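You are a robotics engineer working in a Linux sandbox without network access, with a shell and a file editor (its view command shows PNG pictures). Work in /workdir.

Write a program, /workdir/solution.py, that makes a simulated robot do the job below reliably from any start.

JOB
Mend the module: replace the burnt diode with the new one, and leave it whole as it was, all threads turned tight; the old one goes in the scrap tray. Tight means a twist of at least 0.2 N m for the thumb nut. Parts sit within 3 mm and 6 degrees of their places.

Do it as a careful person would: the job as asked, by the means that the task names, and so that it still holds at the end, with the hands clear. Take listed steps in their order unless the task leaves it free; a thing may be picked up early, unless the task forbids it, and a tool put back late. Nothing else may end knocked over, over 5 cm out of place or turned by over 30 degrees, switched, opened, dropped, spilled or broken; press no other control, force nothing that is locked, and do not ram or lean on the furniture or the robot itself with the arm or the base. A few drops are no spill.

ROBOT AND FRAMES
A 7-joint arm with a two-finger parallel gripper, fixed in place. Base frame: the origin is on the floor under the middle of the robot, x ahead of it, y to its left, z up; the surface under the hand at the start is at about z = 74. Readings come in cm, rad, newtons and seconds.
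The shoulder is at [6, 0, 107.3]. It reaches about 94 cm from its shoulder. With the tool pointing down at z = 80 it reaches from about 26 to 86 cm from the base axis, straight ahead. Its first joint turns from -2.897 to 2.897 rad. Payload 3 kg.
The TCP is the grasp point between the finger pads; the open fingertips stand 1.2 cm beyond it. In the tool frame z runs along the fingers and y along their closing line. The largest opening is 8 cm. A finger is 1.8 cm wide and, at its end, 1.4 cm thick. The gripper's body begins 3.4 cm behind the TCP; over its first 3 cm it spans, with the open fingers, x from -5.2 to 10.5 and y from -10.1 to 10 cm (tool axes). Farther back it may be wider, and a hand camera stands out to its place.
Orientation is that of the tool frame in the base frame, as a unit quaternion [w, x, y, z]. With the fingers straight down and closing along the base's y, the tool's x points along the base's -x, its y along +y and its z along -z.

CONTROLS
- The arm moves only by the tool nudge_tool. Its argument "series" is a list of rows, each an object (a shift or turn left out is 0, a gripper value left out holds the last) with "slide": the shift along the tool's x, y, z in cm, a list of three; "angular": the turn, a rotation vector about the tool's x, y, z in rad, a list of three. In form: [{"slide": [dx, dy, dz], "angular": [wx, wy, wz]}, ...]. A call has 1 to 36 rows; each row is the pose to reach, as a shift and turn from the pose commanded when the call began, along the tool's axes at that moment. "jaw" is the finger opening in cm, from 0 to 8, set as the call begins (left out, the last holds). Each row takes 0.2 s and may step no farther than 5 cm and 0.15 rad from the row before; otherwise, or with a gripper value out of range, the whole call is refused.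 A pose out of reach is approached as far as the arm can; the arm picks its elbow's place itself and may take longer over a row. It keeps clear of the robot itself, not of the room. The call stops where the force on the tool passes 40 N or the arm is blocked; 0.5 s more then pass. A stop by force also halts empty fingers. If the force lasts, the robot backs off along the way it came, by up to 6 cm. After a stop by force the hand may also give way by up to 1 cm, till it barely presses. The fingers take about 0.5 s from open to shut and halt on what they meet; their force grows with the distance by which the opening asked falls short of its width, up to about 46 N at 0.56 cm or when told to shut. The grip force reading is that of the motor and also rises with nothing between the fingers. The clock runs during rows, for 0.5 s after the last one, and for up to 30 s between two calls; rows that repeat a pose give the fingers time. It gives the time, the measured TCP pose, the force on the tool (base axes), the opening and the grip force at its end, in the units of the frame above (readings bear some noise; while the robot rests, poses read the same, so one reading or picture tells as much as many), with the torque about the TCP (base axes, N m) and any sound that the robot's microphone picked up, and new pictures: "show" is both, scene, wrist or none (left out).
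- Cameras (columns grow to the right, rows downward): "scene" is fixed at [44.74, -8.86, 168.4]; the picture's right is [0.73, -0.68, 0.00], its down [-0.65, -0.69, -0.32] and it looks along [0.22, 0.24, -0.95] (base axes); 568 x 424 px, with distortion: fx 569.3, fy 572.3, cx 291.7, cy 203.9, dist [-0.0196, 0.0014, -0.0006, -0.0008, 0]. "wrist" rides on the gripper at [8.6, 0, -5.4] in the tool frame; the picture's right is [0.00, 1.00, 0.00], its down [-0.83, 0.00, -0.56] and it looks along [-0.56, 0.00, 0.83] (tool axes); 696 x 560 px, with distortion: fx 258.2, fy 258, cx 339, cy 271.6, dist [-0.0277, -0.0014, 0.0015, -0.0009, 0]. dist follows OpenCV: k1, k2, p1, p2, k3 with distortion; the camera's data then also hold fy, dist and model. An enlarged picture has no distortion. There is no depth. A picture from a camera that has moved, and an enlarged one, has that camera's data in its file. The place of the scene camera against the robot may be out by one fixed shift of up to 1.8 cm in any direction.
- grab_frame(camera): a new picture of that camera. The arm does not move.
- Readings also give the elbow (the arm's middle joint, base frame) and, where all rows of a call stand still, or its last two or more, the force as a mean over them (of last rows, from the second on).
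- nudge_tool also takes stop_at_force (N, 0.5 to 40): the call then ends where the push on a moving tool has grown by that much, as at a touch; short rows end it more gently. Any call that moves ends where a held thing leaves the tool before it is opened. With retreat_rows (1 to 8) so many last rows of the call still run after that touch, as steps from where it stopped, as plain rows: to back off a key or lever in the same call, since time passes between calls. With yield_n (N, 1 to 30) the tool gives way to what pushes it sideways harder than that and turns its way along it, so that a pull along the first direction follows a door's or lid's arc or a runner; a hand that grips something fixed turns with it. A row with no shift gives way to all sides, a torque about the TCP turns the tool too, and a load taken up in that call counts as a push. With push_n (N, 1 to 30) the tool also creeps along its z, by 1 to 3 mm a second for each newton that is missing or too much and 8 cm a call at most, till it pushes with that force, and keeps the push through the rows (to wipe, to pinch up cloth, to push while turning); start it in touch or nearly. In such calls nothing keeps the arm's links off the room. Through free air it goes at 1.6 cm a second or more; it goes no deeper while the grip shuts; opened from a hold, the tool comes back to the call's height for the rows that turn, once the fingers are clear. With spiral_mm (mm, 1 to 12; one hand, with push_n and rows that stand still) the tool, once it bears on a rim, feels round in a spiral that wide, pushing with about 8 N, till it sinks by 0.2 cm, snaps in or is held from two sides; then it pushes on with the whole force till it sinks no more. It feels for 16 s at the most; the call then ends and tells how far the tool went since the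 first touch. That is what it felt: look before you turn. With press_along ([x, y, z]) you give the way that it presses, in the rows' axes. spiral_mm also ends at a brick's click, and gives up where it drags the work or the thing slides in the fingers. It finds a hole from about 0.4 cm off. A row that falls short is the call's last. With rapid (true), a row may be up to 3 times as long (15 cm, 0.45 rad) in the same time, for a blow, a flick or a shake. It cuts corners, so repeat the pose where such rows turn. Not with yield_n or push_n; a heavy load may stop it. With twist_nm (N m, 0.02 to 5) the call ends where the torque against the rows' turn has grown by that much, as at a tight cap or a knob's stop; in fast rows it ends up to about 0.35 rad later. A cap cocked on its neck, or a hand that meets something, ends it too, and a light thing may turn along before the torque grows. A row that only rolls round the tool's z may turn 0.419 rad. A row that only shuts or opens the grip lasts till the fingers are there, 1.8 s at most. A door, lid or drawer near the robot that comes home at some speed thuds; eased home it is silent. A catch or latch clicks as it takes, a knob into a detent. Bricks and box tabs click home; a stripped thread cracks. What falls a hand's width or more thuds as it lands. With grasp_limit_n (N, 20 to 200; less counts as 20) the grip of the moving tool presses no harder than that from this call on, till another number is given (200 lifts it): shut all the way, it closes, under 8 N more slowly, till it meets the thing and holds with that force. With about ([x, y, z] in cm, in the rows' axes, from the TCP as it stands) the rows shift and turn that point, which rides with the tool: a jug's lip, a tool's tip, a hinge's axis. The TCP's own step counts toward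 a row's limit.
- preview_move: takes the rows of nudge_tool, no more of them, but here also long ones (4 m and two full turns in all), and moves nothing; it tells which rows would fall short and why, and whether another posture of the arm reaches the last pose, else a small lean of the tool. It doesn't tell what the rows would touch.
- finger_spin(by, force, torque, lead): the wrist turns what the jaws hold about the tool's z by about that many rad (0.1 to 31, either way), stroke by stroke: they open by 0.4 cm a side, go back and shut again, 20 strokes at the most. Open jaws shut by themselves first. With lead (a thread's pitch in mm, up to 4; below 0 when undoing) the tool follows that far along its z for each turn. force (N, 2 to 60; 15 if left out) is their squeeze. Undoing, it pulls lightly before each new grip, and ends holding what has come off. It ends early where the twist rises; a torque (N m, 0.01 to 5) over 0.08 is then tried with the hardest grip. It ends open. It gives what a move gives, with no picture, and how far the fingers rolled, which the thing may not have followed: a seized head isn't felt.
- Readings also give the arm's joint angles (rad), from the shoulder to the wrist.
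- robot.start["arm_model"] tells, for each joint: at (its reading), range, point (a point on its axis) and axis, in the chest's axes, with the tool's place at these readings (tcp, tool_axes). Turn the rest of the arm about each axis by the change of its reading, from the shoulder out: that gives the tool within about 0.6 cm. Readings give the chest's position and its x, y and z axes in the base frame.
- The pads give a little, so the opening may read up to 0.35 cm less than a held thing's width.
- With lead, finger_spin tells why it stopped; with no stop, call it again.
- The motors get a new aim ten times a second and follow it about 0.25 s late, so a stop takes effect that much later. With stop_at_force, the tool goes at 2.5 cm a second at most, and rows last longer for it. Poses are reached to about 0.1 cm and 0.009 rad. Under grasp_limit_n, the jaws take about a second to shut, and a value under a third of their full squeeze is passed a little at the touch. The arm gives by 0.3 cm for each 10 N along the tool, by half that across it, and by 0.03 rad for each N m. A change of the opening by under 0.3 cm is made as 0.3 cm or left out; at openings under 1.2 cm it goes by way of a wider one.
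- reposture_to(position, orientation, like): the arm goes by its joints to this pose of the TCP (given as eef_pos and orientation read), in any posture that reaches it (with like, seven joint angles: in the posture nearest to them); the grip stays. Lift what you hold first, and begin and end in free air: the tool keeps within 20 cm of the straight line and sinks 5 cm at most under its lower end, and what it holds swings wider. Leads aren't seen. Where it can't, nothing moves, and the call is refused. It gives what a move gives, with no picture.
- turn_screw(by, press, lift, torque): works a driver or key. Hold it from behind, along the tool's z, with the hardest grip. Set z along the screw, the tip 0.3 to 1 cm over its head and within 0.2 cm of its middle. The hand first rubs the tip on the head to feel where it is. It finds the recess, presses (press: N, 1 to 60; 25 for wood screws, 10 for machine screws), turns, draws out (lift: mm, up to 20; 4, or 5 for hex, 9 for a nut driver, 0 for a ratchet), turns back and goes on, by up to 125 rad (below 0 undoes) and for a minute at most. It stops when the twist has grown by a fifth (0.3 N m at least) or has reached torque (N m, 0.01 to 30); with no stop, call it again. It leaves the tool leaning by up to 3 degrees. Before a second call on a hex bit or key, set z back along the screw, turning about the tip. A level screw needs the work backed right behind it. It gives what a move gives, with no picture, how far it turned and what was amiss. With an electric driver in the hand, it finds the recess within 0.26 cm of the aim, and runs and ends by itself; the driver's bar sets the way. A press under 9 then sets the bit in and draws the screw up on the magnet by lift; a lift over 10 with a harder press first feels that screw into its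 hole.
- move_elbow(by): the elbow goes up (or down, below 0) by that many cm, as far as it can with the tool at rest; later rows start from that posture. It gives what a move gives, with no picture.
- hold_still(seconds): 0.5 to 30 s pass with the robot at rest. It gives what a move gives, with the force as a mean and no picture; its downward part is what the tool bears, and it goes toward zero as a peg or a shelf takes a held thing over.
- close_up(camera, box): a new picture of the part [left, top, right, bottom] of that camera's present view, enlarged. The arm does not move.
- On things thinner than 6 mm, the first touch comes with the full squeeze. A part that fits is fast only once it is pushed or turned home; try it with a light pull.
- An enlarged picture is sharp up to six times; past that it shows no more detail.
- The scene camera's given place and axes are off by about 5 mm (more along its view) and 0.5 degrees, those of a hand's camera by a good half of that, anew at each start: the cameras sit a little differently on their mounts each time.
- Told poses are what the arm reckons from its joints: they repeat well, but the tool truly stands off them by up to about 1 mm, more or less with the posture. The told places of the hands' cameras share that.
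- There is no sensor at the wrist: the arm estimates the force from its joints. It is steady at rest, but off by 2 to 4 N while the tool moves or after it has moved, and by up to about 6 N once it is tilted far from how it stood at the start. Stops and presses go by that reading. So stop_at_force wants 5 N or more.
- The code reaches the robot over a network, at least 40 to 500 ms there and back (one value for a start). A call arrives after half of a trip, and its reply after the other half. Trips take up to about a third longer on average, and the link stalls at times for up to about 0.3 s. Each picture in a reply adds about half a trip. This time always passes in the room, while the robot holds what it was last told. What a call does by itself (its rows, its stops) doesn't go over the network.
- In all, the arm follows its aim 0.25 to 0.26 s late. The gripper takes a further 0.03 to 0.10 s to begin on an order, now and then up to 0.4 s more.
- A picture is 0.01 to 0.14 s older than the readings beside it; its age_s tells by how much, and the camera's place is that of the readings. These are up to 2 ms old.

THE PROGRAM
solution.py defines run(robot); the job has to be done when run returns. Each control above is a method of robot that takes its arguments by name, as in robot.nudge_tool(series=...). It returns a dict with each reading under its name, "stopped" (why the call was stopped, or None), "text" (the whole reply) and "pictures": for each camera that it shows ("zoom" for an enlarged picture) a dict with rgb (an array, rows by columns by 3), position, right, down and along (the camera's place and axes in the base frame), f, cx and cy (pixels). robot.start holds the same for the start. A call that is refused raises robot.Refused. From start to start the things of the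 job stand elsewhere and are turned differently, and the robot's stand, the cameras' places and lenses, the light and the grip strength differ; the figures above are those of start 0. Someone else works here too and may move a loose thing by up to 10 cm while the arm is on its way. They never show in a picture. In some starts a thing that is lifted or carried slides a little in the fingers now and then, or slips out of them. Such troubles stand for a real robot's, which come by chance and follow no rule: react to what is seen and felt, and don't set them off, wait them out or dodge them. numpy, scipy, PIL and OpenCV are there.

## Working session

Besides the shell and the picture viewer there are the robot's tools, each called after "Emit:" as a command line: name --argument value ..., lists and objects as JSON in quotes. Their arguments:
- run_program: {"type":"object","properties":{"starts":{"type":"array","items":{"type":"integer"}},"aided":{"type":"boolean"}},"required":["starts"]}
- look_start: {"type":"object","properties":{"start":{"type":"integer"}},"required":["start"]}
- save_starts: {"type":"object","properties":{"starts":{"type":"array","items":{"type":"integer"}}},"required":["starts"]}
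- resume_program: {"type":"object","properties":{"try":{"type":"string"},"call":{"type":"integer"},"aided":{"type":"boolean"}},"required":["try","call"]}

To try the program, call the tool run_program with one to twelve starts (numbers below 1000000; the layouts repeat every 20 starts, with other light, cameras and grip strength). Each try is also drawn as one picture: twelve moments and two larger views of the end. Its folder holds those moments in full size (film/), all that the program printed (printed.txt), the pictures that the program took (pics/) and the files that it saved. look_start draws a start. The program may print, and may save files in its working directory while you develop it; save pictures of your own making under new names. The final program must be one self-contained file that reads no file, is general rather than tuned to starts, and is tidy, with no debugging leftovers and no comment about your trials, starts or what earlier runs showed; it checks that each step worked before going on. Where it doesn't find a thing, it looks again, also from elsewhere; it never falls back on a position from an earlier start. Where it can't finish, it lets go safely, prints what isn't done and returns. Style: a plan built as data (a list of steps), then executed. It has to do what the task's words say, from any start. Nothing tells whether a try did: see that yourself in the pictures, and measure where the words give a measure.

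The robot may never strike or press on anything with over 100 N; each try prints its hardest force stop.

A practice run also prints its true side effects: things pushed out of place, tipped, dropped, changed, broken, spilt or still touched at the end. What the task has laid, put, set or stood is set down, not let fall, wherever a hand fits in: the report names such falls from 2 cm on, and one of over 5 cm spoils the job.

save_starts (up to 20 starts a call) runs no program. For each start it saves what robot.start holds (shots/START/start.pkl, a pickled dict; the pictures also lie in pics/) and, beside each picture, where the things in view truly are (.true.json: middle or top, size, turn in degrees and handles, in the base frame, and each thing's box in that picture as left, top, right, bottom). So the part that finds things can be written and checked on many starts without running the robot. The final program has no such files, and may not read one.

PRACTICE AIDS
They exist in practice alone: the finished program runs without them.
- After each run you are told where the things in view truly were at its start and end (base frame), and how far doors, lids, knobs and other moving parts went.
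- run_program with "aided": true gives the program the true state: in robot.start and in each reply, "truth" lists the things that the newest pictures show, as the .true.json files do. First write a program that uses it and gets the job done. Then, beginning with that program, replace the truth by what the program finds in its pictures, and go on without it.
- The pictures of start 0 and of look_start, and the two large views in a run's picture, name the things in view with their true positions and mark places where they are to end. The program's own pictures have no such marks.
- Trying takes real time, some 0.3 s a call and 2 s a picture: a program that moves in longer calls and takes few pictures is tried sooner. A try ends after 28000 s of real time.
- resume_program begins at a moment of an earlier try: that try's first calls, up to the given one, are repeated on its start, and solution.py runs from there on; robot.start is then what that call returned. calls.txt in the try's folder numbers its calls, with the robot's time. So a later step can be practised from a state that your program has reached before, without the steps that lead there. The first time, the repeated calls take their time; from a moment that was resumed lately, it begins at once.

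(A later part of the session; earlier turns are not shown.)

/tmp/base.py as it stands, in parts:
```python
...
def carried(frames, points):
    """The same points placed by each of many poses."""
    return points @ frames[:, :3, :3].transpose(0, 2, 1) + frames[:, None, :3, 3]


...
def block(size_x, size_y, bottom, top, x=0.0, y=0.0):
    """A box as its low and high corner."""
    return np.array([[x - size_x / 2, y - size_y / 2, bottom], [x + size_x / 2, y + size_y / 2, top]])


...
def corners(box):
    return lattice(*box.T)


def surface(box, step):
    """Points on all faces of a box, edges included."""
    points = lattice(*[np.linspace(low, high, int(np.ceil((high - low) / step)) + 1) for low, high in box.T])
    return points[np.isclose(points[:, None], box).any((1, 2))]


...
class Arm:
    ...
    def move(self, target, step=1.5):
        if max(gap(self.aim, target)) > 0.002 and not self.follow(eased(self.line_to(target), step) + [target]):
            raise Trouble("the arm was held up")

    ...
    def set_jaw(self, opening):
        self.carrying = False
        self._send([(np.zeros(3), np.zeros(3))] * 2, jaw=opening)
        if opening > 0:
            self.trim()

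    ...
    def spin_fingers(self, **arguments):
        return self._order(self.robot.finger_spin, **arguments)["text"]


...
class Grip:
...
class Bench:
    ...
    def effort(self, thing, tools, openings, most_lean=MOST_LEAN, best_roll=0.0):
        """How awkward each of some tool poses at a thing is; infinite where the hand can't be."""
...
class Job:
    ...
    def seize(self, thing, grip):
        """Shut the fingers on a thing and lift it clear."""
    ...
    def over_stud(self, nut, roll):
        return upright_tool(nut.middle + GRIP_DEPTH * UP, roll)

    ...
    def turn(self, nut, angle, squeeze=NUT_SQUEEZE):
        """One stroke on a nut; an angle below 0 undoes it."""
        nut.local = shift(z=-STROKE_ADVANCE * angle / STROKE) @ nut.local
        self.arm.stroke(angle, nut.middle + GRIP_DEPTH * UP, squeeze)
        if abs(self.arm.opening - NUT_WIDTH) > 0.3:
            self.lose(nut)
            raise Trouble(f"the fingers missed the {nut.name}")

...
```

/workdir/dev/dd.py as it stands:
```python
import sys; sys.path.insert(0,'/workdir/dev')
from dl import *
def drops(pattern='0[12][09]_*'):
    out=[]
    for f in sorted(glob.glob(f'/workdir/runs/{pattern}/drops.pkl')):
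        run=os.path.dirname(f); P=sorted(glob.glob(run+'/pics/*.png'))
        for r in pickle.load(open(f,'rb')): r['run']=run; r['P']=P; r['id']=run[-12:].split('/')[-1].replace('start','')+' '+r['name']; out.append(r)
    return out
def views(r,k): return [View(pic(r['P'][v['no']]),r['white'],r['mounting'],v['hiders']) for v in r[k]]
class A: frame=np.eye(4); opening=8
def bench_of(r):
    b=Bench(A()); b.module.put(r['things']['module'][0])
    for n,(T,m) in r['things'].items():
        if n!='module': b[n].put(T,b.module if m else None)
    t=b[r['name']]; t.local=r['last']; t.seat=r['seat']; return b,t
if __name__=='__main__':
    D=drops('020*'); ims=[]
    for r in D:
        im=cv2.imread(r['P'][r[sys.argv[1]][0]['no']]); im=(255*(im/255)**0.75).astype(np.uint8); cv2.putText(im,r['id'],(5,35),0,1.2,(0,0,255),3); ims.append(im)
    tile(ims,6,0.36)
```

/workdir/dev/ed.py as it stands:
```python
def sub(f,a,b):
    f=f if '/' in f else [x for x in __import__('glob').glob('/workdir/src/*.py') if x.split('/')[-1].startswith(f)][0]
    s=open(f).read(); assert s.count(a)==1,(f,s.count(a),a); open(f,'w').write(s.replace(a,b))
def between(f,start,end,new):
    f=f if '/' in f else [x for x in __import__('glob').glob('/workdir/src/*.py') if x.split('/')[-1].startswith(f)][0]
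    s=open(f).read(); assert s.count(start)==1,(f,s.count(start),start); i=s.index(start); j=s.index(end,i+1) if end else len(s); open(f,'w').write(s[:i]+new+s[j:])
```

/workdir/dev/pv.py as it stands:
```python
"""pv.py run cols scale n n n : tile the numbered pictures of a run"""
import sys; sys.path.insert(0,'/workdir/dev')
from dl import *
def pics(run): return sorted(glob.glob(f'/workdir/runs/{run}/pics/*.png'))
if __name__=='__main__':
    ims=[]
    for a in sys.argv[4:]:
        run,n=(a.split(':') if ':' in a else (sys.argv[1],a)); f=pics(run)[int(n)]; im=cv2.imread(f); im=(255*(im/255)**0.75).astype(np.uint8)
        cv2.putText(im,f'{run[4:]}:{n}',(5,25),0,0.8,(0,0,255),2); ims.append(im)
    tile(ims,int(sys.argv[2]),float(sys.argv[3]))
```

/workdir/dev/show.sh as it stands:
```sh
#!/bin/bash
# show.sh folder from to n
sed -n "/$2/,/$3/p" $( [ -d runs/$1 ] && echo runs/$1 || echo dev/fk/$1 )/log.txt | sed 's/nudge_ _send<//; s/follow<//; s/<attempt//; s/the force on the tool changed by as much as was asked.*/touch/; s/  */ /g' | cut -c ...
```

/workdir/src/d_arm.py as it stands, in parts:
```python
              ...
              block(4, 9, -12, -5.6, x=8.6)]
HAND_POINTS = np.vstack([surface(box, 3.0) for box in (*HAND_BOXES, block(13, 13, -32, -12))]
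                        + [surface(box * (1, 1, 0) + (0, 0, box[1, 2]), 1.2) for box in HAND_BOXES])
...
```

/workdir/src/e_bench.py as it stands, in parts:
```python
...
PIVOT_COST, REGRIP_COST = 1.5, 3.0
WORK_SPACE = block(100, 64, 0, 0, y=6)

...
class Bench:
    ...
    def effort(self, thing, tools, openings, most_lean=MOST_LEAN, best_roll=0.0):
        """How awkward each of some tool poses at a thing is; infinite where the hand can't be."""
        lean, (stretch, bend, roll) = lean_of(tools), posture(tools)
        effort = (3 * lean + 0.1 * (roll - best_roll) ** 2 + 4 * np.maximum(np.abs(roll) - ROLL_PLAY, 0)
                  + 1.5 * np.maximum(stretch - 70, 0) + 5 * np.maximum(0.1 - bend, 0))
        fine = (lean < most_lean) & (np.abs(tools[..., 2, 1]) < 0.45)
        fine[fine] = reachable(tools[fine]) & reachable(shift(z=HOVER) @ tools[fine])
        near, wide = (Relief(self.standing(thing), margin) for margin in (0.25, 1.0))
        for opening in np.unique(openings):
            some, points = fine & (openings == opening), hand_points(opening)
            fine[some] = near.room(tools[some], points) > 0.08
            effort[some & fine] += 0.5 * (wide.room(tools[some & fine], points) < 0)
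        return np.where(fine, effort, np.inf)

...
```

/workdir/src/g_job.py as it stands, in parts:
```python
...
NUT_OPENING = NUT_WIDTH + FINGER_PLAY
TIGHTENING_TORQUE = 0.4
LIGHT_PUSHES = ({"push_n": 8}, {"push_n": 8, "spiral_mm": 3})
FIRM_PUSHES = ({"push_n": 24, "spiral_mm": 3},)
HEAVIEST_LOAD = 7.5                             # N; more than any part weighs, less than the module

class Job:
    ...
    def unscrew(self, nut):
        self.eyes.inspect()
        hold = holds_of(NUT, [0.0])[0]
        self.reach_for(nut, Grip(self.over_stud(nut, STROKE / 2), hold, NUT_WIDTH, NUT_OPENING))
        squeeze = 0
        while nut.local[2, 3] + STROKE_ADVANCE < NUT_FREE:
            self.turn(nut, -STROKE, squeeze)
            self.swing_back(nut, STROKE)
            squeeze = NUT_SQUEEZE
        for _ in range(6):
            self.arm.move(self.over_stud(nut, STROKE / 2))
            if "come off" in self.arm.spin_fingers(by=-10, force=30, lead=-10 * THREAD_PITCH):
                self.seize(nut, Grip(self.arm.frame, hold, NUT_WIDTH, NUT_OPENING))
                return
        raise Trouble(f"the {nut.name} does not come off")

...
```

Emit:
resume_program --try "028_start127" --call 99 --aided true

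```text
start 127: the program ran to its end; ended at 252 s after 2 calls; force stops 0; side effects: jb nut1 is still touched; picture: runs/035_start127/film.png
truly, at the start (base frame, cm): upturned module middle [61.2, 19.4, 77.1], turned -92.0 degrees; diode box lid middle [61.2, 19.4, 77.8], turned -92.0 degrees; diode middle [78.2, 51.6, 75.3], turned -159.0 degrees; thumb nut middle [61.3, 24.4, 80.1], turned -92.0 degrees; thumb nut middle [61.0, 14.4, 80.1], turned -92.0 degrees; scrap tray top [63.8, -7.2, 74.4], turned -90.0 degrees; scrap tray middle [63.8, -7.2, 75.4], turned -90.0 degrees
truly, at the end (base frame, cm): upturned module middle [61.0, 19.4, 77.1], turned -92.0 degrees; heat sink middle [61.0, 19.4, 78.4], turned -92.0 degrees; diode box lid middle [61.0, 19.4, 77.8], turned -92.0 degrees; diode middle [78.2, 51.6, 75.3], turned -159.0 degrees; thumb nut middle [55.1, 29.2, 75.3], turned 108.0 degrees; thumb nut middle [60.8, 14.4, 81.4], turned 165.0 degrees; scrap tray top [63.8, -7.2, 74.4], turned -90.0 degrees; scrap tray middle [63.8, -7.2, 75.4], turned -90.0 degrees; leaflet middle [88.2, 18.0, 87.3], turned -84.0 degrees; diode holder middle [65.8, 42.8, 74.8], turned -90.0 degrees
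spin 82.23 -0.3 [(77.1, -92.0), (81.4, 165.0)] ['fingers rolled: -5.393\nstrokes: 2\nstopped: it has come off its thread ']
```

Emit:
resume_program --try "028_start127" --call 104 --aided true

```text
start 127: the program ran to its end; ended at 367 s after 6 calls; force stops 0; side effects: jb nut1 is still touched; picture: runs/036_start127/film.png
truly, at the start (base frame, cm): upturned module middle [61.2, 19.4, 77.1], turned -92.0 degrees; diode box lid middle [61.2, 19.4, 77.8], turned -92.0 degrees; diode middle [78.2, 51.6, 75.3], turned -159.0 degrees; thumb nut middle [61.3, 24.4, 80.1], turned -92.0 degrees; thumb nut middle [61.0, 14.4, 80.1], turned -92.0 degrees; scrap tray top [63.8, -7.2, 74.4], turned -90.0 degrees; scrap tray middle [63.8, -7.2, 75.4], turned -90.0 degrees
truly, at the end (base frame, cm): upturned module middle [60.5, 19.3, 77.1], turned -87.0 degrees; heat sink middle [60.5, 19.4, 78.4], turned -87.0 degrees; diode box lid middle [60.5, 19.3, 77.8], turned -87.0 degrees; diode middle [78.2, 51.6, 75.3], turned -159.0 degrees; thumb nut middle [53.8, 28.6, 75.3], turned 112.0 degrees; thumb nut middle [60.8, 14.3, 81.4], turned 36.0 degrees; scrap tray top [63.8, -7.2, 74.4], turned -90.0 degrees; scrap tray middle [63.8, -7.2, 75.4], turned -90.0 degrees; leaflet middle [88.2, 18.0, 87.3], turned -84.0 degrees; diode holder middle [65.8, 42.8, 74.8], turned -90.0 degrees
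cw 81.52 -0.2 [(77.1, -87.0), (80.7, 87.0)] []
spin 82.19 0.3 [(77.1, -87.0), (81.4, 36.0)] ['fingers rolled: -5.393\nstrokes: 2\nstopped: it has come off its thread ']
```

Emit:
resume_program --try "028_start118" --call 88 --aided true

```text
start 118: the program ran to its end; ended at 273 s after 2 calls; force stops 0; side effects: none; picture: runs/037_start118/film.png
truly, at the start (base frame, cm): upturned module middle [32.2, 44.3, 77.1], turned -51.0 degrees; diode box lid middle [32.2, 44.3, 77.8], turned -51.0 degrees; diode middle [30.0, 79.6, 75.3], turned -70.0 degrees; thumb nut middle [29.0, 48.2, 80.1], turned -51.0 degrees; thumb nut middle [35.3, 40.5, 80.1], turned -51.0 degrees; scrap tray top [53.7, 29.4, 74.4], turned -45.0 degrees; scrap tray middle [53.7, 29.4, 75.4], turned -45.0 degrees
truly, at the end (base frame, cm): upturned module middle [32.2, 44.2, 77.1], turned -50.0 degrees; heat sink middle [32.1, 44.1, 78.4], turned -50.0 degrees; diode box lid middle [32.2, 44.2, 77.8], turned -50.0 degrees; diode middle [30.0, 79.6, 75.3], turned -70.0 degrees; thumb nut middle [21.2, 47.5, 75.3], turned -45.0 degrees; thumb nut middle [35.4, 40.3, 80.7], turned -155.0 degrees; scrap tray top [53.7, 29.4, 74.4], turned -45.0 degrees; scrap tray middle [53.7, 29.4, 75.4], turned -45.0 degrees; diode holder middle [19.8, 66.2, 74.8], turned -45.0 degrees; leaflet middle [57.9, 67.5, 87.3], turned -41.0 degrees
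spin 81.78 0.7 [(77.1, -50.0), (80.7, -155.0)] ['fingers rolled: -5.393\nstrokes: 2']
```

Emit:
resume_program --try "023_start122" --call 48 --aided true

```text
start 122: the program ran to its end; ended at 122 s after 2 calls; force stops 0; side effects: jb nut0 is still touched; picture: runs/038_start122/film.png
truly, at the start (base frame, cm): upturned module middle [36.6, 55.3, 77.1], turned -49.0 degrees; diode box lid middle [36.6, 55.3, 77.8], turned -49.0 degrees; diode middle [17.4, 71.7, 75.3], turned -33.0 degrees; thumb nut middle [33.3, 59.0, 80.1], turned -49.0 degrees; thumb nut middle [39.9, 51.5, 80.1], turned -49.0 degrees; scrap tray top [57.3, 40.0, 74.4], turned -45.0 degrees; scrap tray middle [57.3, 40.0, 75.4], turned -45.0 degrees
truly, at the end (base frame, cm): upturned module middle [36.6, 55.4, 77.1], turned -49.0 degrees; diode box lid middle [36.6, 55.4, 77.8], turned -49.0 degrees; diode middle [17.4, 71.7, 75.3], turned -33.0 degrees; thumb nut middle [33.3, 59.1, 81.4], turned -178.0 degrees; thumb nut middle [39.9, 51.6, 80.1], turned -49.0 degrees; scrap tray top [57.3, 40.0, 74.4], turned -45.0 degrees; diode holder middle [23.3, 76.8, 74.8], turned -45.0 degrees; scrap tray middle [57.3, 40.0, 75.4], turned -45.0 degrees; leaflet middle [64.1, 72.4, 87.3], turned -59.0 degrees
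spin 82.21 -0.1 [(77.1, -49.0), (81.4, -178.0), (80.1, -49.0)] ['fingers rolled: -5.393\nstrokes: 2\nstopped: it has come off its thread ']
```

```bash
cd /workdir/dev; cat > /tmp/ed3.py <<'EOF'
from ed import *
sub('g_', '''            if "come off" in self.arm.spin_fingers(by=-10, force=30, lead=-10 * THREAD_PITCH):
                self.seize(nut, Grip(self.arm.frame, hold, NUT_WIDTH, NUT_OPENING))
                return
''', '''            if "come off" in self.arm.spin_fingers(by=-5.4, force=30, lead=-LIFTING_LEAD):
                self.seize(nut, Grip(self.arm.frame, hold, NUT_WIDTH, NUT_OPENING))
                return
            self.arm.move(self.over_stud(nut, STROKE / 2 - EASING_TURN))
            self.turn(nut, EASING_TURN)
            self.arm.set_jaw(NUT_OPENING)
''')
sub('g_', 'TIGHTENING_TORQUE = 0.4\n', '''TIGHTENING_TORQUE = 0.4
LIFTING_LEAD = 3.0                              # mm a turn; more than the pitch, to draw a freed nut clear
EASING_TURN = 1.5                               # back on to the thread, for a nut that binds at its end
''')
sub('e_', 'WORK_SPACE = block(100, 64, 0, 0, y=6)', 'WORK_SPACE = block(88, 64, 0, 0, y=6)           # about the module; there may be walls past its ends')
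sub('d_', '''HAND_POINTS = np.vstack([surface(box, 3.0) for box in (*HAND_BOXES, block(13, 13, -32, -12))]''', '''WRIST = block(13, 13, -32, -12)
HAND_CORNERS = np.vstack([corners(box) for box in (*HAND_BOXES, WRIST)])
HAND_POINTS = np.vstack([surface(box, 3.0) for box in (*HAND_BOXES, WRIST)]''')
sub('e_', '''        near, wide = (Relief''', '''        ends = np.abs(carried(inverse(self.module.frame) @ tools[fine], HAND_CORNERS)[..., 0]).max(1)
        effort[fine] += 3 * np.maximum(ends - WORK_SPACE[1, 0] + 2, 0)
        near, wide = (Relief''')
EOF
PYTHONPATH=$PYTHONPATH:. python /tmp/ed3.py; cd ..; dev/show.sh 028_start129 "DROP heat" "zzz" 400 185 | grep -v "_dfollow\|colours" | head -40
```

```text
[ 313.4 #116] !!!! DROP heat sink [41.29 47.11 82.84]
[ 316.3 #118] >>>> trouble: induced drop
[ 316.3 #118] put heat sink lose<recover [ 41.3 47.06 82.62 -0.12 -0.12 -40.39] err [-0.1 -0.03 4.82] yaw 0.6 tilt 0
[ 317.7 #119] set_jaw<let_go 2 {'jaw': 5.75} [41.27 47.11 83.97] F [-0.1, 1.4, 0.0] w 5.75 0.0 q7 -1.189
[ 340.8 #128] fit _identify<find<locate pic [29, 30] share 0.54 change [-0.04 0.3 0.31 7.13 4.91 2.9 ] 0.1s
[ 340.8 #128] fit _identify<find<locate pic [29, 30] share 0.62 change [-0.08 -0.17 0.44 2.56 -4.13 -0.59] 0.1s
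[ 340.8 #128] fit _identify<find<locate pic [29, 30] share 0.42 change [ 0. 0.01 0. 0. -0. -0.89] 0.1s
[ 340.8 #128] fit _identify<find<locate pic [29, 30] share 0.53 change [-0.11 -0.25 0.54 2.74 -4.33 -0.28] 0.1s
[ 340.8 #128] fit _identify<find<locate pic [29, 30] share 0.42 change [ 0.02 0.01 -0. -0. 0. -1.55] 0.1s
[ 340.8 #128] fit _identify<find<locate pic [29, 30] share 0.51 change [-0.17 -0.14 -0.18 2.72 2.8 2.05] 0.1s
[ 340.8 #128] put heat sink note<_identify<find [ 41.33 47.08 77.66 105.28 -34.27 -29.08] err [-0.43 -0.46 -0.93] yaw 2.6 tilt 0
[ 346.6 #130] fit fit_simplest<_fit_loose<check pic [31] share 0.46 change [-0.04 0.78 0. -0. 0. -0.5 ] 0.0s
[ 368.4 #138] fit _identify<find<locate pic [34, 35] share 0.48 change [ 0.22 0.11 -0.23 -5.07 -1.25 -2.86] 0.1s
[ 368.4 #138] fit _identify<find<locate pic [34, 35] share 0.44 change [ 0.24 0.29 -0.22 7.56 1.25 2.24] 0.1s
[ 368.4 #138] fit _identify<find<locate pic [34, 35] share 0.42 change [-0.11 -0.06 -0.27 1.58 -0.95 -0.76] 0.1s
[ 368.4 #138] fit _identify<find<locate pic [34, 35] share 0.53 change [ 0.06 0.01 0.4 -3.44 2.63 0.16] 0.1s
[ 368.4 #138] fit _identify<find<locate pic [34, 35] share 0.44 change [ 0.04 0.05 0. 0. 0. -1.4 ] 0.1s
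[ 368.4 #138] put heat sink note<_identify<find [ 41.49 47.31 77.57 94.64 -30.15 -31.42] err [-0.28 -0.25 -0.9 ] yaw 2.6 tilt 0
[ 373.9 #140] fit fit_simplest<_fit_loose<check pic [36] share 0.41 change [ 0.64 -0.64 0. 0. 0. -1.37] 0.0s
[ 395.7 #148] fit _identify<find<locate pic [39, 40] share 0.39 change [ 0.24 -0.02 -0.08 -6.43 1.77 -1.97] 0.1s
[ 395.7 #148] fit _identify<find<locate pic [39, 40] share 0.52 change [-0.09 -0.19 0.26 3.58 -5.78 -1.02] 0.1s
[ 395.7 #148] fit _identify<find<locate pic [39, 40] share 0.41 change [ 0.06 0.11 0. 0. -0. -1.49] 0.1s
[ 395.7 #148] fit _identify<find<locate pic [39, 40] share 0.50 change [-0.11 -0.25 0.41 2.65 -6.45 -1.51] 0.1s
[ 395.7 #148] fit _identify<find<locate pic [39, 40] share 0.42 change [ 0.07 0.07 0. 0. -0. -1.76] 0.1s
[ 395.7 #148] fit _identify<find<locate pic [39, 40] share 0.51 change [ 0.21 -0.07 0.28 -3.66 0.82 -2.56] 0.1s
[ 395.7 #148] put heat sink note<_identify<find [ 41.49 47.26 77.74 95.55 -30.7 -31.05] err [-0.29 -0.31 -0.75] yaw 2.6 tilt 0
[ 401.1 #150] fit fit_simplest<_fit_loose<check pic [41] share 0.43 change [ 0.58 -0.4 0. -0. 0. -0.71] 0.0s
[ 422.5 #158] fit _identify<find<locate pic [44, 45] share 0.51 change [0.2 0.1 0.06 5.05 3.13 3.24] 0.1s
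[ 422.5 #158] fit _identify<find<locate pic [44, 45] share 0.52 change [ 0.11 0.09 0.17 -6.59 2.32 0.29] 0.1s
[ 422.5 #158] fit _identify<find<locate pic [44, 45] share 0.41 change [ 0.03 0.29 0. 0. -0. -0.3 ] 0.1s
[ 422.5 #158] fit _identify<find<locate pic [44, 45] share 0.54 change [-0.19 0.38 0.36 8.7 4.82 4.85] 0.1s
[ 422.5 #158] fit _identify<find<locate pic [44, 45] share 0.45 change [ 0.21 0.28 -0.23 5.53 1.28 1.26] 0.1s
[ 422.5 #158] put heat sink note<_identify<find [ 40.9 47.52 77.42 23.45 73.27 119.34] err [-0.16 0.83 -0.69] yaw 178.8 tilt 0
[ 428.7 #160] fit fit_simplest<_fit_loose<check pic [46] share 0.47 change [ 0.73 0.52 0. -0. -0. 0.94] 0.1s
[ 450.4 #168] fit _identify<find<locate pic [49, 50] share 0.55 change [ 0.19 0.36 -0.25 9.97 7.32 5.21] 0.1s
[ 450.4 #168] fit _identify<find<locate pic [49, 50] share 0.47 change [ 0.32 0.14 -0.41 -2.66 0.1 -0.72] 0.1s
[ 450.4 #168] fit _identify<find<locate pic [49, 50] share 0.53 change [-0.06 0. 0.34 -3.27 5.29 -1.12] 0.1s
[ 450.4 #168] fit _identify<find<locate pic [49, 50] share 0.49 change [-0.35 -0.17 0. -0. 0. 2.42] 0.1s
[ 450.4 #168] fit _identify<find<locate pic [49, 50] share 0.42 change [ 0.23 -0.12 0.04 -1.36 1.95 -2.34] 0.1s
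[ 450.4 #168] put heat sink note<_identify<find [ 41.4 46.89 77.61 -63.61 19.18 -41.44] err [ 0.35 0.2 -0.53] yaw -1.9 tilt 0
```

```bash
cd /workdir; cat dev/rp.py; cat dev/s4.py | head -60; python dev/pv.py 028_start129 2 0.8 29 30
```

```text
"""replay a recorded run: job=replay(run,ncalls)"""
import sys; sys.path.insert(0,'/workdir/dev')
import dl
from dl import *
class Stop(BaseException): pass
class Replay:
    class Refused(Exception): pass
    def __init__(s,run,upto):
        s.calls=pickle.load(open(f'/workdir/runs/{run}/calls.pkl','rb')); s.P=sorted(glob.glob(f'/workdir/runs/{run}/pics/*.png')); s.n=0; s.upto=upto
        s.start=s.full(s.calls[0][2])
    def full(s,rep):
        return {**rep,'pictures':{c:{**p,'rgb':cv2.imread(s.P[p['no']])[...,::-1].copy()} for c,p in rep.get('pictures',{}).items()}}
    def __getattr__(s,name):
        def call(**kw):
            if s.n>=s.upto: raise Stop
            s.n+=1; nm,_,rep=s.calls[s.n]; assert nm==name,(s.n,nm,name); return s.full(rep)
        return call
def replay(run,upto):
    r=Replay(run,upto); job=Job(r); job.robot=r
    try:
        for step in PLAN: carry_out(job,step,(Trouble,))
    except Stop: pass
    return job
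from dd import *
from s1 import err
def one(r):
    b,t=bench_of(r); e=Eyes.__new__(Eyes); e.bench=b; e.module=b.module; t0=time.process_time(); p=t.middle*(1,1,0)+75*UP
    G=e._guesses(t,views(r,'mid'),p,10); s=r['id'][:12].ljust(13)+' '.join('%.2f:%.1f'%(sc,err(r,t.kind,T)[0]) for T,sc in G)
    near=[T for T,sc in G if err(r,t.kind,T)[0]<1.5]
    t1=time.process_time()
    if near:
        got=[]; import builtins
        ok=e._identify(t,views(r,'close'),near[0]); s+=f" -> {ok} "+'d%.2f t%.1f'%err(r,t.kind,t.frame)+(' MOUNT' if t.base else '')
        for V in views(r,'close'): im=overlay(V,[(t.kind.shape,t.frame)],e.hiders(t))
        if ok:
            s+=' sh %.2f lk %.2f'%(fit_pose(views(r,'close'),t.kind.shape,t.frame,(.01,0,0,0,0,0),e.hiders(t))[1],likeness([Clues(v,b.standing(t)) for v in views(r,'close')],t.kind.shape,t.frame[None],0.1)[0])
            try: g=b.plan_grip(t); s+=f' grip w{g.width} o{g.opening:.1f} lean {lean_of(g.tool):.2f} y{g.tool[2,1]:.2f} c{g.cost:.1f}'
            except Trouble: s+=' NOGRIP'
            r['found']=t.frame
    return s+f' {t1-t0:.0f}+{time.process_time()-t1:.0f}s',r.get('found')
if __name__=='__main__':
    import multiprocessing as mp
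    cv2.setNumThreads(0)
    D=drops('020*')+[r for r in drops('019*') if r['name']!='lid' or r['id'][4]=='0'][:int(sys.argv[1])]
    with mp.Pool(2) as p: R=p.map(one,D)
    for s,_ in R: print(s)
    pickle.dump([f for _,f in R],open('found.pkl','wb'))
```

View /workdir/dev/t.png

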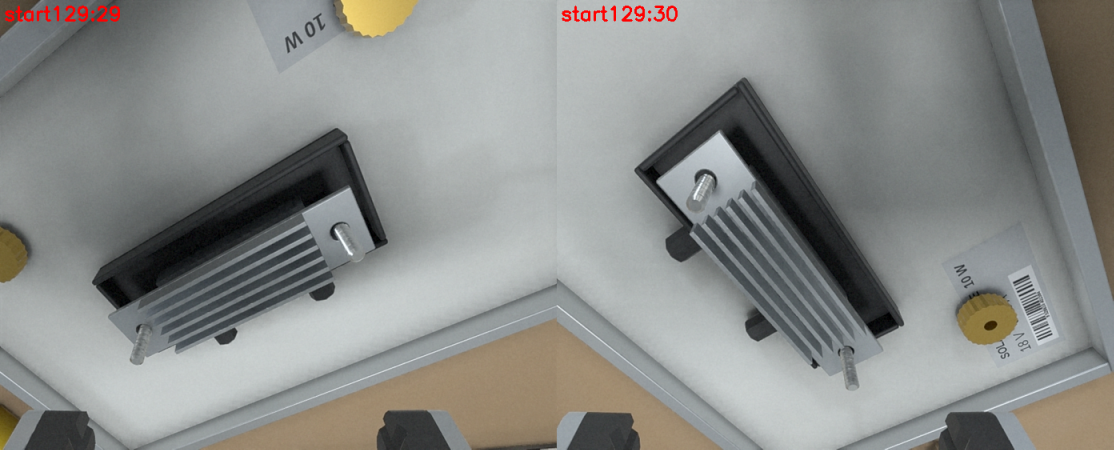

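```bash
cd /workdir; dev/show.sh 028_start134 "DROP new" "put the heat sink back" 400 200 | grep -v "_dfollow.*{}\|_dfollow.*jaw\|colours\|_identify<find<locate" | tail -32; for p in "sits_right<read_sink" "sits_right<verify<fit" "sits_right<verify<screw"; do grep -h "fit $p" runs/02[1-8]*/log.txt | sed 's/.*share //' | cut -c1-4 | sort | awk '{a[NR]=$1} END{print a[1],a[2],a[3],a[int(NR*.1)+1],a[int(NR/2)],a[NR],NR}'; done
```

```text
[ 539.2 #209] fit fit_simplest<_fit_loose<check pic [54] share 0.89 change [ 0.04 -0.05 -0. -0. -0. -1.44] 0.0s
[ 539.2 #209] put new diode check<pick<bring [ 10.76 75.75 74.52 -76.98 56.14 -54.9 ] err [-0.06 -0.22 -0.09] yaw -0.6 tilt 90
[ 551.3 #212] _dfollow 13 {'stop_at_force': 6.0} [11.72 76.08 75.6 ] F [0.1, -1.0, 2.4] w 3.08 0.1 q7 -0.97
[ 552.7 #213] set_jaw<seize 2 {'jaw': 0} [11.72 76.08 75.61] F [0.9, -1.1, 2.1] w 1.68 46.1 q7 -0.97
[ 552.7 #213] put new diode seize<pick<bring hand [ 10.75 75.77 74.52 -77.05 56.17 -54.58] err [-0.07 -0.1 -0.09] yaw -0.4 tilt 90
[ 565.1 #216] fit fit_simplest<check_in_hand<hover pic [55] share 0.79 change [ 0.07 0.01 -0.01 0. -0.26 -0.12] 0.0s
[ 565.1 #216] fit fit_simplest<check_in_hand<hover pic [55] share 0.86 change [ 0.08 0.07 -0.04 0. -2.18 0.13] 0.0s
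[ 565.1 #216] fit fit_simplest<check_in_hand<hover pic [55] share 0.80 change [ 0.1 0.07 -0.01 -0. 1.56 -0.58] 0.0s
[ 565.1 #216] put new diode check_in_hand<hover<set_down hand [ 6.07 71.57 79.98 -26.01 172.71 -29.23] err [-0. -0.15 0. ] yaw -0.9 tilt 160
[ 570.3 #218] _dfollow 15 {'stop_at_force': 6.0} [ 6.45 70.41 76.16] F [1.0, 1.0, 3.1] w 1.68 46.2 q7 0.197 stopped in row 14: touch
[ 570.3 #218] put new diode leave<set_down<bring [ 6.27 70.99 76.7 26.16 -178.09 -0. ] err [ 0.07 -0.41 -0.15] yaw -0.3 tilt 160
[ 571.7 #219] set_jaw<let_go 2 {'jaw': np.float64(3.1)} [ 6.45 70.41 76.16] F [1.2, 1.0, 2.6] w 3.08 0.0 q7 0.197
[ 592.2 #228] put new diode note<_identify<find [ 6.34 70.54 73.05 0.47 0.07 -161.57] err [-0.07 -0.16 -0.9 ] yaw 1.4 tilt 180
[ 598.0 #230] fit inspect<bring<seat pic [60] share 0.82 change [-0.03 0.02 0. 0. 0. -0.14] 0.1s
[ 598.0 #230] put module inspect<bring<seat [ 30.46 65.37 74. 0. 0. -43.42] err [-0.14 -0.13 0.05] yaw 0.6 tilt 0
[ 604.2 #232] fit fit_simplest<_fit_loose<check pic [61] share 0.94 change [-0.03 -0.01 0. 0. -0. -1.12] 0.0s
[ 604.2 #232] fit fit_simplest<_fit_loose<check pic [61] share 0.93 change [-0.03 -0. 0. 0.11 -0. -1.18] 0.0s
[ 604.2 #232] put new diode check<pick<bring [ 6.37 70.56 73.05 0.47 0.07 -162.7 ] err [-0.04 -0.15 -0.9 ] yaw 0.3 tilt 180
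[ 612.0 #235] _dfollow 13 {'stop_at_force': 6.0} [ 6.35 70.54 75.85] F [0.8, 0.8, 1.3] w 2.5 0.1 q7 1.478
[ 613.4 #236] set_jaw<seize 2 {'jaw': 0} [ 6.32 70.53 75.81] F [0.7, 0.4, 0.4] w 1.09 45.9 q7 1.478
[ 613.4 #236] put new diode seize<pick<bring hand [ 6.37 70.55 73.05 0.33 0.33 -162.75] err [-0.04 -0.05 -1. ] yaw 0.2 tilt 180
[ 620.8 #239] fit fit_simplest<check_in_hand<hover pic [62] share 0.69 change [-0.05 0.01 0.01 -0. 1.42 0.01] 0.0s
[ 620.8 #239] fit fit_simplest<check_in_hand<hover pic [62] share 0.79 change [-0.08 0.1 0.03 -0. 1.49 -0.5 ] 0.0s
[ 620.8 #239] fit fit_simplest<check_in_hand<hover pic [62] share 0.81 change [-0.09 0.11 0.04 -0. 1.5 -1.35] 0.0s
[ 620.8 #239] put new diode check_in_hand<hover<bring hand [ 30.42 65.33 82.76 -0.68 -1.3 -42.93] err [-0.11 -0.05 -0.9 ] yaw 0.1 tilt 179
[ 620.8 #240] fit confirm_module<seat<fit pic [63] share 0.82 change [ 0.04 -0.02 0. 0. 0. 0.1 ] 0.1s
[ 628.4 #242] _dfollow 25 {'stop_at_force': 6.0} [30.63 65.3 77.86] F [-1.2, 0.2, 2.3] w 1.09 45.9 q7 -0.803 stopped in row 23: touch
[ 629.7 #243] set_jaw<let_go 2 {'jaw': np.float64(2.5)} [30.64 65.3 77.86] F [-0.8, 0.3, 1.8] w 2.5 0.1 q7 -0.803
[ 634.2 #246] fit inspect<inspect_twice<sits_right pic [64] share 0.84 change [ 0.03 -0.01 0. 0. 0. 0.15] 0.1s
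[ 634.2 #246] put module inspect<inspect_twice<sits_right [ 30.49 65.36 74. 0. 0. -43.28] err [-0.11 -0.14 0.05] yaw 0.7 tilt 0
[ 638.5 #248] fit sits_right<verify<fit pic [64, 65] share 0.90 change [ 0.09 -0.03 -0.03 0.56 -1.08 -0.63] 0.1s
[ 638.5 #248] >>>> put the heat sink back
0.74 0.74 0.76 0.77 0.81 0.86 39
0.76 0.76 0.76 0.78 0.87 0.97 100
0.74 0.76 0.78 0.81 0.86 0.92 62
```

```bash
cd /workdir; ls; wc -l src/*.py; cat src/g_job.py
```

```text
dev
pics
runs
shots
solution.py
src
src_v1
src_v2
src_v3
src_v4
start0
   126 src/a_geometry.py
   291 src/b_shapes.py
   417 src/c_vision.py
   198 src/d_arm.py
   373 src/e_bench.py
   328 src/f_eyes.py
   400 src/g_job.py
  2133 total
# ---------------------------------------------------------------------------------------------
# The work
# ---------------------------------------------------------------------------------------------

STROKE = 4.6
STROKE_ADVANCE = THREAD_PITCH * STROKE / (2 * np.pi)
NUT_WIDTH, NUT_SQUEEZE = NUT.lines[0].width, 2.3
NUT_OPENING = NUT_WIDTH + FINGER_PLAY
TIGHTENING_TORQUE = 0.4
LIFTING_LEAD = 3.0                              # mm a turn; more than the pitch, to draw a freed nut clear
EASING_TURN = 1.5                               # back on to the thread, for a nut that binds at its end
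LIGHT_PUSHES = ({"push_n": 8}, {"push_n": 8, "spiral_mm": 3})
FIRM_PUSHES = ({"push_n": 24, "spiral_mm": 3},)
HEAVIEST_LOAD = 7.5                             # N; more than any part weighs, less than the module


class Job:
    """Each step takes up from whatever state it finds, and ends with an empty hand."""

    def __init__(self, robot):
        self.arm = Arm(robot)
        self.bench = Bench(self.arm)
        self.eyes = Eyes(robot, self.bench)
        self.module = self.bench.module

    # ----- picking and placing

    def lose(self, thing):
        """Note that a thing is not where it was thought to be."""
        thing.put(thing.frame)
        thing.known = False

    def reach_for(self, thing, grip):
        """Bring the open fingers down round a thing."""
        self.bench.travel(grip.approach, grip.opening)
        if self.arm.feel_down(grip.tool, up=upward(grip.tool)) > 0.3:
            self.lose(thing)
            raise Trouble(f"the fingers met something on their way to the {thing.name}")

    def seize(self, thing, grip):
        """Shut the fingers on a thing and lift it clear."""
        self.arm.set_jaw(0)
        if abs(self.arm.opening - grip.width + 0.08) > 0.3:
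            self.lose(thing)
            self.let_go(grip.opening)
            raise Trouble(f"the fingers missed the {thing.name}")
        miss = (inverse(grip.tool) @ self.arm.frame)[:3, 3] * (1, 0, 1)
        thing.put(self.arm.frame @ inverse(grip.hold @ shift(*miss)), self.arm)
        self.arm.carrying = True
        self.lift()

    def lift(self):
        """Raise what is held clear of its surroundings, unless the module comes up with it."""
        thing, start = self.bench.held, self.arm.aim
        room = self.bench.room([start], self.arm.opening, margin=0.5)[0]
        self.arm.follow(eased(self.arm.line_to(shift(z=np.clip(1.2 - room, 2, 8)) @ start), step=0.6))
        if self.arm.halted or self.arm.load > HEAVIEST_LOAD:
            self.arm.feel_down(start)
            self.lose(thing)
            self.let_go(min(self.arm.opening + FINGER_PLAY, 8))
            raise Trouble(f"the {thing.name} is stuck")

    def let_go(self, opening):
        self.arm.set_jaw(opening)
        self.arm.move(shift(*HOVER * upward(self.arm.aim)) @ self.arm.aim, step=1.0)

    def pick(self, thing, places=None):
        for _ in range(5):
            self.locate(thing)
            if thing.base is self.module:
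                self.eyes.inspect()
            else:
                before, grip = thing.frame, self.bench.plan_grip(thing, places)
                self.bench.travel(grip.approach, min(grip.opening + 2, 8))
                if not self.eyes.check(thing) or gap(before, thing.frame)[0] > 0.5:
                    continue
            grip = self.bench.plan_grip(thing, places)
            self.reach_for(thing, grip)
            self.seize(thing, grip)
            return
        raise Trouble(f"the {thing.name} does not stay in one place")

    def hover(self, thing, places, height):
        """Hold a thing so high over the best of some places. Gives that place, or None if none suits its hold."""
        for _ in range(3):
            goal, before = self.bench.choose(thing, places), thing.local
            if goal is None:
                return None
            self.bench.travel(shift(z=height) @ goal @ inverse(thing.local))
            if not self.eyes.check_in_hand(thing):
                raise Trouble(f"the {thing.name} has turned in the fingers")
            if gap(before, thing.local)[1] < 0.05:
                break
        return goal

    def bring(self, thing, places, height):
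        """Fetch a thing to above one of some places, changing grip on the way where that is needed."""
        for _ in range(8):
            if not self.bench.held:
                self.locate(thing)
                if places.base is self.module and thing.base is None:
                    self.eyes.inspect()
                self.pick(thing, places)
            goal = self.hover(thing, places, height)
            if goal is not None:
                return goal
            if may_pivot(thing.kind, inverse(thing.local)):
                self.pivot(thing)
            else:
                self.set_down(thing, self.bench.stopovers(thing, places))
        raise Trouble(f"no grip on the {thing.name} suits its place")

    def lower(self, thing, goal):
        """Sink a held thing on to a place till it bears. Gives how far above the place it has stopped."""
        return self.arm.feel_down(goal @ inverse(thing.local), beyond=0.7)

    def stand(self, thing, goal):
        """Bring a held thing to bear on the level place under it."""
        if self.lower(thing, goal) > 0.6:
            raise Trouble(f"something is in the way under the {thing.name}")

    def leave(self, thing, goal):
        """Let go of a thing that bears on a place. If it tips from there, it has to be looked for."""
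        opening, rest = thing.kind.opening(inverse(thing.local)), self.bench.settled(thing, [goal])[0]
        thing.put(rest)
        thing.known = gap(rest, goal)[1] < 0.1 and not (thing.kind.on_pins and tilt_of(rest) < 0.1)
        self.let_go(opening)

    def pivot(self, diode):
        """Stand a diode on its pins and turn the loosened fingers upright round it."""
        line = diode.kind.lines[0]
        hold = min(holds_of(diode.kind, [0.0], [line]), key=lambda hold: gap(hold, inverse(diode.local))[1])
        goal = self.hover(diode, self.bench.footings(diode, hold), HOVER - 1)
        if goal is None:
            raise Trouble(f"there is no place to stand the {diode.name} on")
        self.stand(diode, goal)
        diode.put(goal)
        diode.known = False
        self.arm.set_jaw(line.width + 0.45)
        self.arm.move(goal @ hold, step=0.5)
        self.seize(diode, Grip(goal @ hold, hold, line.width, line.width + FINGER_PLAY))

    def set_down(self, thing, places):
        goal = self.hover(thing, places, HOVER - 1)
        if goal is None:
            raise Trouble(f"the {thing.name} can't be set down as it is held")
        self.stand(thing, goal)
        self.leave(thing, goal)
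        self.locate(thing)

    def put_aside(self, thing):
        if not self.bench.held:
            self.pick(thing)
        self.set_down(thing, self.bench.parking(thing))

    def clear_box_of(self, part):
        """If a part has fallen on the box, put it aside."""
        self.locate(part)
        points = placed(inverse(self.module.frame) @ part.frame, surface(part.kind.bounds, 0.5))
        if part.base is None and (np.abs(points) < BOX_BASE[1])[:, :2].all(1).any():
            self.put_aside(part)

    def seat(self, part, places, height, pushes):
        """Fetch a part and lower it on to the module. While it stops short, try one push after the other."""
        self.clear_box_of(part)
        goal = self.bring(part, places, height)
        self.eyes.confirm_module()

        def left():
            return part.frame[2, 3] - goal[2, 3]

        self.lower(part, goal)
        for push in pushes:
            if left() > 0.15:
                self.arm.press_down(**push)
        if part.kind in (LID, SINK):
            self.lower(part, shift(z=-left()) @ part.frame)
        if abs(left()) > 0.22:
            self.eyes.check_in_hand(part)
        if abs(left()) > 0.22:
            raise Trouble(f"the {part.name} does not go home")

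    # ----- nuts

    def over_stud(self, nut, roll):
        return upright_tool(nut.middle + GRIP_DEPTH * UP, roll)

    def swing_back(self, nut, angle):
        """Roll the open fingers round a nut, ready for the next stroke."""
        self.arm.stroke(angle, nut.middle + GRIP_DEPTH * UP, NUT_OPENING)
        self.arm.trim()

    def turn(self, nut, angle, squeeze=NUT_SQUEEZE):
        """One stroke on a nut; an angle below 0 undoes it."""
        nut.local = shift(z=-STROKE_ADVANCE * angle / STROKE) @ nut.local
        self.arm.stroke(angle, nut.middle + GRIP_DEPTH * UP, squeeze)
        if abs(self.arm.opening - NUT_WIDTH) > 0.3:
            self.lose(nut)
            raise Trouble(f"the fingers missed the {nut.name}")

    def unscrew(self, nut):
        self.eyes.inspect()
        hold = holds_of(NUT, [0.0])[0]
        self.reach_for(nut, Grip(self.over_stud(nut, STROKE / 2), hold, NUT_WIDTH, NUT_OPENING))
        squeeze = 0
        while nut.local[2, 3] + STROKE_ADVANCE < NUT_FREE:
            self.turn(nut, -STROKE, squeeze)
            self.swing_back(nut, STROKE)
            squeeze = NUT_SQUEEZE
        for _ in range(6):
            self.arm.move(self.over_stud(nut, STROKE / 2))
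            if "come off" in self.arm.spin_fingers(by=-5.4, force=30, lead=-LIFTING_LEAD):
                self.seize(nut, Grip(self.arm.frame, hold, NUT_WIDTH, NUT_OPENING))
                return
            self.arm.move(self.over_stud(nut, STROKE / 2 - EASING_TURN))
            self.turn(nut, EASING_TURN)
            self.arm.set_jaw(NUT_OPENING)
        raise Trouble(f"the {nut.name} does not come off")

    def start_thread(self, nut):
        """Set a nut on its stud and give it the first stroke, about its own axis."""
        free = shift(z=NUT_FREE - NUT_SEAT) @ nut.seat
        places = Places(self.module, np.array([free @ spin(turn) for turn in NUT.twins]),
                        most_lean=0.15, best_roll=0.3 - STROKE / 2)
        self.seat(nut, places, 2.0, LIGHT_PUSHES)
        self.module.put(shift(*(nut.frame - self.module.frame @ free)[:2, 3]) @ self.module.frame)
        tool, axis = self.arm.aim, nut.middle
        angle = STROKE / 2 - posture(tool)[2]
        shares = np.linspace(0, 1, int(angle / 0.14) + 2)[1:]
        self.arm.follow([shift(z=-0.08 - STROKE_ADVANCE * share) @ turn_about(axis, -angle * share * UP) @ tool
                         for share in shares])
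        nut.put(self.module.frame @ shift(z=-STROKE_ADVANCE * angle / STROKE) @ free, self.module)
        self.arm.set_jaw(NUT_OPENING)
        self.arm.move(self.over_stud(nut, STROKE / 2))

    def run_down(self, nut):
        """Turn a started nut down and tight."""
        while nut.local[2, 3] - STROKE_ADVANCE > NUT_SEAT:
            self.swing_back(nut, -STROKE)
            self.turn(nut, STROKE)
        self.swing_back(nut, -STROKE)
        nut.local = nut.seat
        for _ in range(5):
            self.arm.move(self.over_stud(nut, -STROKE / 2))
            told = self.arm.spin_fingers(by=12, force=50, lead=10 * THREAD_PITCH, torque=TIGHTENING_TORQUE)
            if "twist at the wrist rose" in told or "turns too hard" in told:
                self.let_go(NUT_OPENING)
                return
        raise Trouble(f"the {nut.name} does not come tight")

    # ----- the steps of the plan

    def survey(self):
        self.eyes.survey()

    def locate(self, thing):
        if not thing.known:
            self.eyes.find(thing)

    def take_off_nut(self, nut):
        self.locate(nut)
        if nut.base is self.module:
            self.unscrew(nut)
        self.put_aside(nut)

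    def read_sink(self):
        sink = self.bench["heat sink"]
        sink.mount(self.module, shift(z=SINK_SEAT))
        if not self.eyes.sits_right(sink):
            self.lose(sink)
            self.locate(sink)

    def read_diodes(self):
        self.eyes.read_diodes()

    def scrap(self, diode):
        tray = self.bench["scrap tray"]
        lies = [spin(turn) @ diode.kind.resting(rest) for turn in np.arange(8) * np.pi / 4 for rest in diode.kind.rests]
        for _ in range(5):
            self.locate(tray)
            self.locate(diode)
            if diode.base is None and (np.abs(placed(inverse(tray.frame), diode.middle)) < TRAY.bounds[1]).all():
                return
            before = tray.frame
            goal = self.bring(diode, Places(tray, shift(z=TRAY_FLOOR) @ np.array(lies)), HOVER + 1)
            tray.known = self.eyes.spot_large(tray, [self.eyes.wide()])
            if tray.known and gap(before, tray.frame)[0] < 1.5:
                self.stand(diode, goal)
                self.leave(diode, goal)
                diode.known = False
        raise Trouble(f"the {diode.name} is not in the tray")

    def verify(self, part):
        if not self.eyes.sits_right(part):
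            self.lose(part)
            raise Trouble(f"the {part.name} does not sit right")

    def fit(self, part, pushes):
        self.seat(part, Places(self.module, part.seat[None], most_lean=0.25), STUD_TOP + 2.5 - part.seat[2, 3], pushes)
        opening = part.kind.opening(inverse(part.local))
        part.mount(self.module, part.seat)
        self.let_go(opening)
        self.verify(part)

    def screw_on(self, nut):
        self.locate(nut)
        if nut.base is self.module:
            self.take_off_nut(nut)
        self.start_thread(nut)
        self.run_down(nut)
        self.verify(nut)

    def withdraw(self):
        point = self.arm.aim[:3, 3] * (0.8, 0.8, 0) + (TABLE + 25) * UP
        self.bench.travel(upright_tool(point, np.clip(self.arm.roll, -2, 2)))

    # ----- after a trouble

    def lay_down(self, thing):
        """Lower a thing on to a free spot however it sits in the fingers."""
        spots, _ = self.bench.free_spots(thing, yaw_of(inverse(self.module.frame) @ thing.frame))
        for spot in self.module.frame @ spots[:1]:
            self.bench.travel(shift(*spot[:3, 3] + 7 * UP - thing.middle) @ self.arm.aim)
        self.arm.feel_down(shift(z=TABLE + 1.3 - self.arm.aim[2, 3]) @ self.arm.aim)

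    def recover(self, may_hold_on):
        """Get back into free air, with an empty hand or with a part that is seen to be well held."""
        thing = self.bench.held
        if self.arm.carrying:
            self.lift()
            if may_hold_on and self.eyes.check_in_hand(thing):
                self.eyes.inspect()
                return
            if attempt(self.put_aside, thing, troubles=Trouble):
                return
        if self.arm.carrying:
            self.lay_down(thing)
        if self.bench.held:
            self.lose(thing)
        self.let_go(min(self.arm.opening + FINGER_PLAY, 8))


@dataclass
class Step:
    words: str
    action: object
    thing: str = None
    settings: tuple = ()


PLAN = [
    Step("survey the table", Job.survey),
    Step("find the scrap tray", Job.locate, "scrap tray"),
    Step("find the new diode", Job.locate, "new diode"),
    Step("take off the first thumb nut", Job.take_off_nut, "first nut"),
    Step("take off the second thumb nut", Job.take_off_nut, "second nut"),
    Step("take off the lid", Job.put_aside, "lid"),
    Step("look at the heat sink", Job.read_sink),
    Step("take off the heat sink", Job.put_aside, "heat sink"),
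    Step("look at the diodes", Job.read_diodes),
    Step("put the burnt diode in the scrap tray", Job.scrap, "burnt diode"),
    Step("plug in the new diode", Job.fit, "new diode", (FIRM_PUSHES,)),
    Step("put the heat sink back", Job.fit, "heat sink", (LIGHT_PUSHES,)),
    Step("put the lid back", Job.fit, "lid", (LIGHT_PUSHES,)),
    Step("screw the second thumb nut on tight", Job.screw_on, "second nut"),
    Step("screw the first thumb nut on tight", Job.screw_on, "first nut"),
]
ATTEMPTS = 6


def attempt(action, *arguments, troubles):
    """Tells whether an action went through; prints why if it did not."""
    try:
        action(*arguments)
    except troubles as trouble:
        print(f"  trouble: {trouble}")
        return False
    return True


def carry_out(job, step, troubles):
    things = [job.bench[step.thing]] if step.thing else []
    for count in range(ATTEMPTS):
        if attempt(step.action, job, *things, *step.settings, troubles=troubles):
            return True
        if not any(attempt(job.recover, count % 3 < 2 and not again, troubles=troubles) for again in range(ATTEMPTS)):
            break
    return False


def run(robot):
    job, troubles = Job(robot), (Trouble, robot.Refused)
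    for index, step in enumerate(PLAN):
        print(step.words)
        if not carry_out(job, step, troubles):
            print("Not done: " + "; ".join(later.words for later in PLAN[index:]))
            break
    else:
        print("The module is mended.")
    attempt(job.withdraw, troubles=troubles)
```

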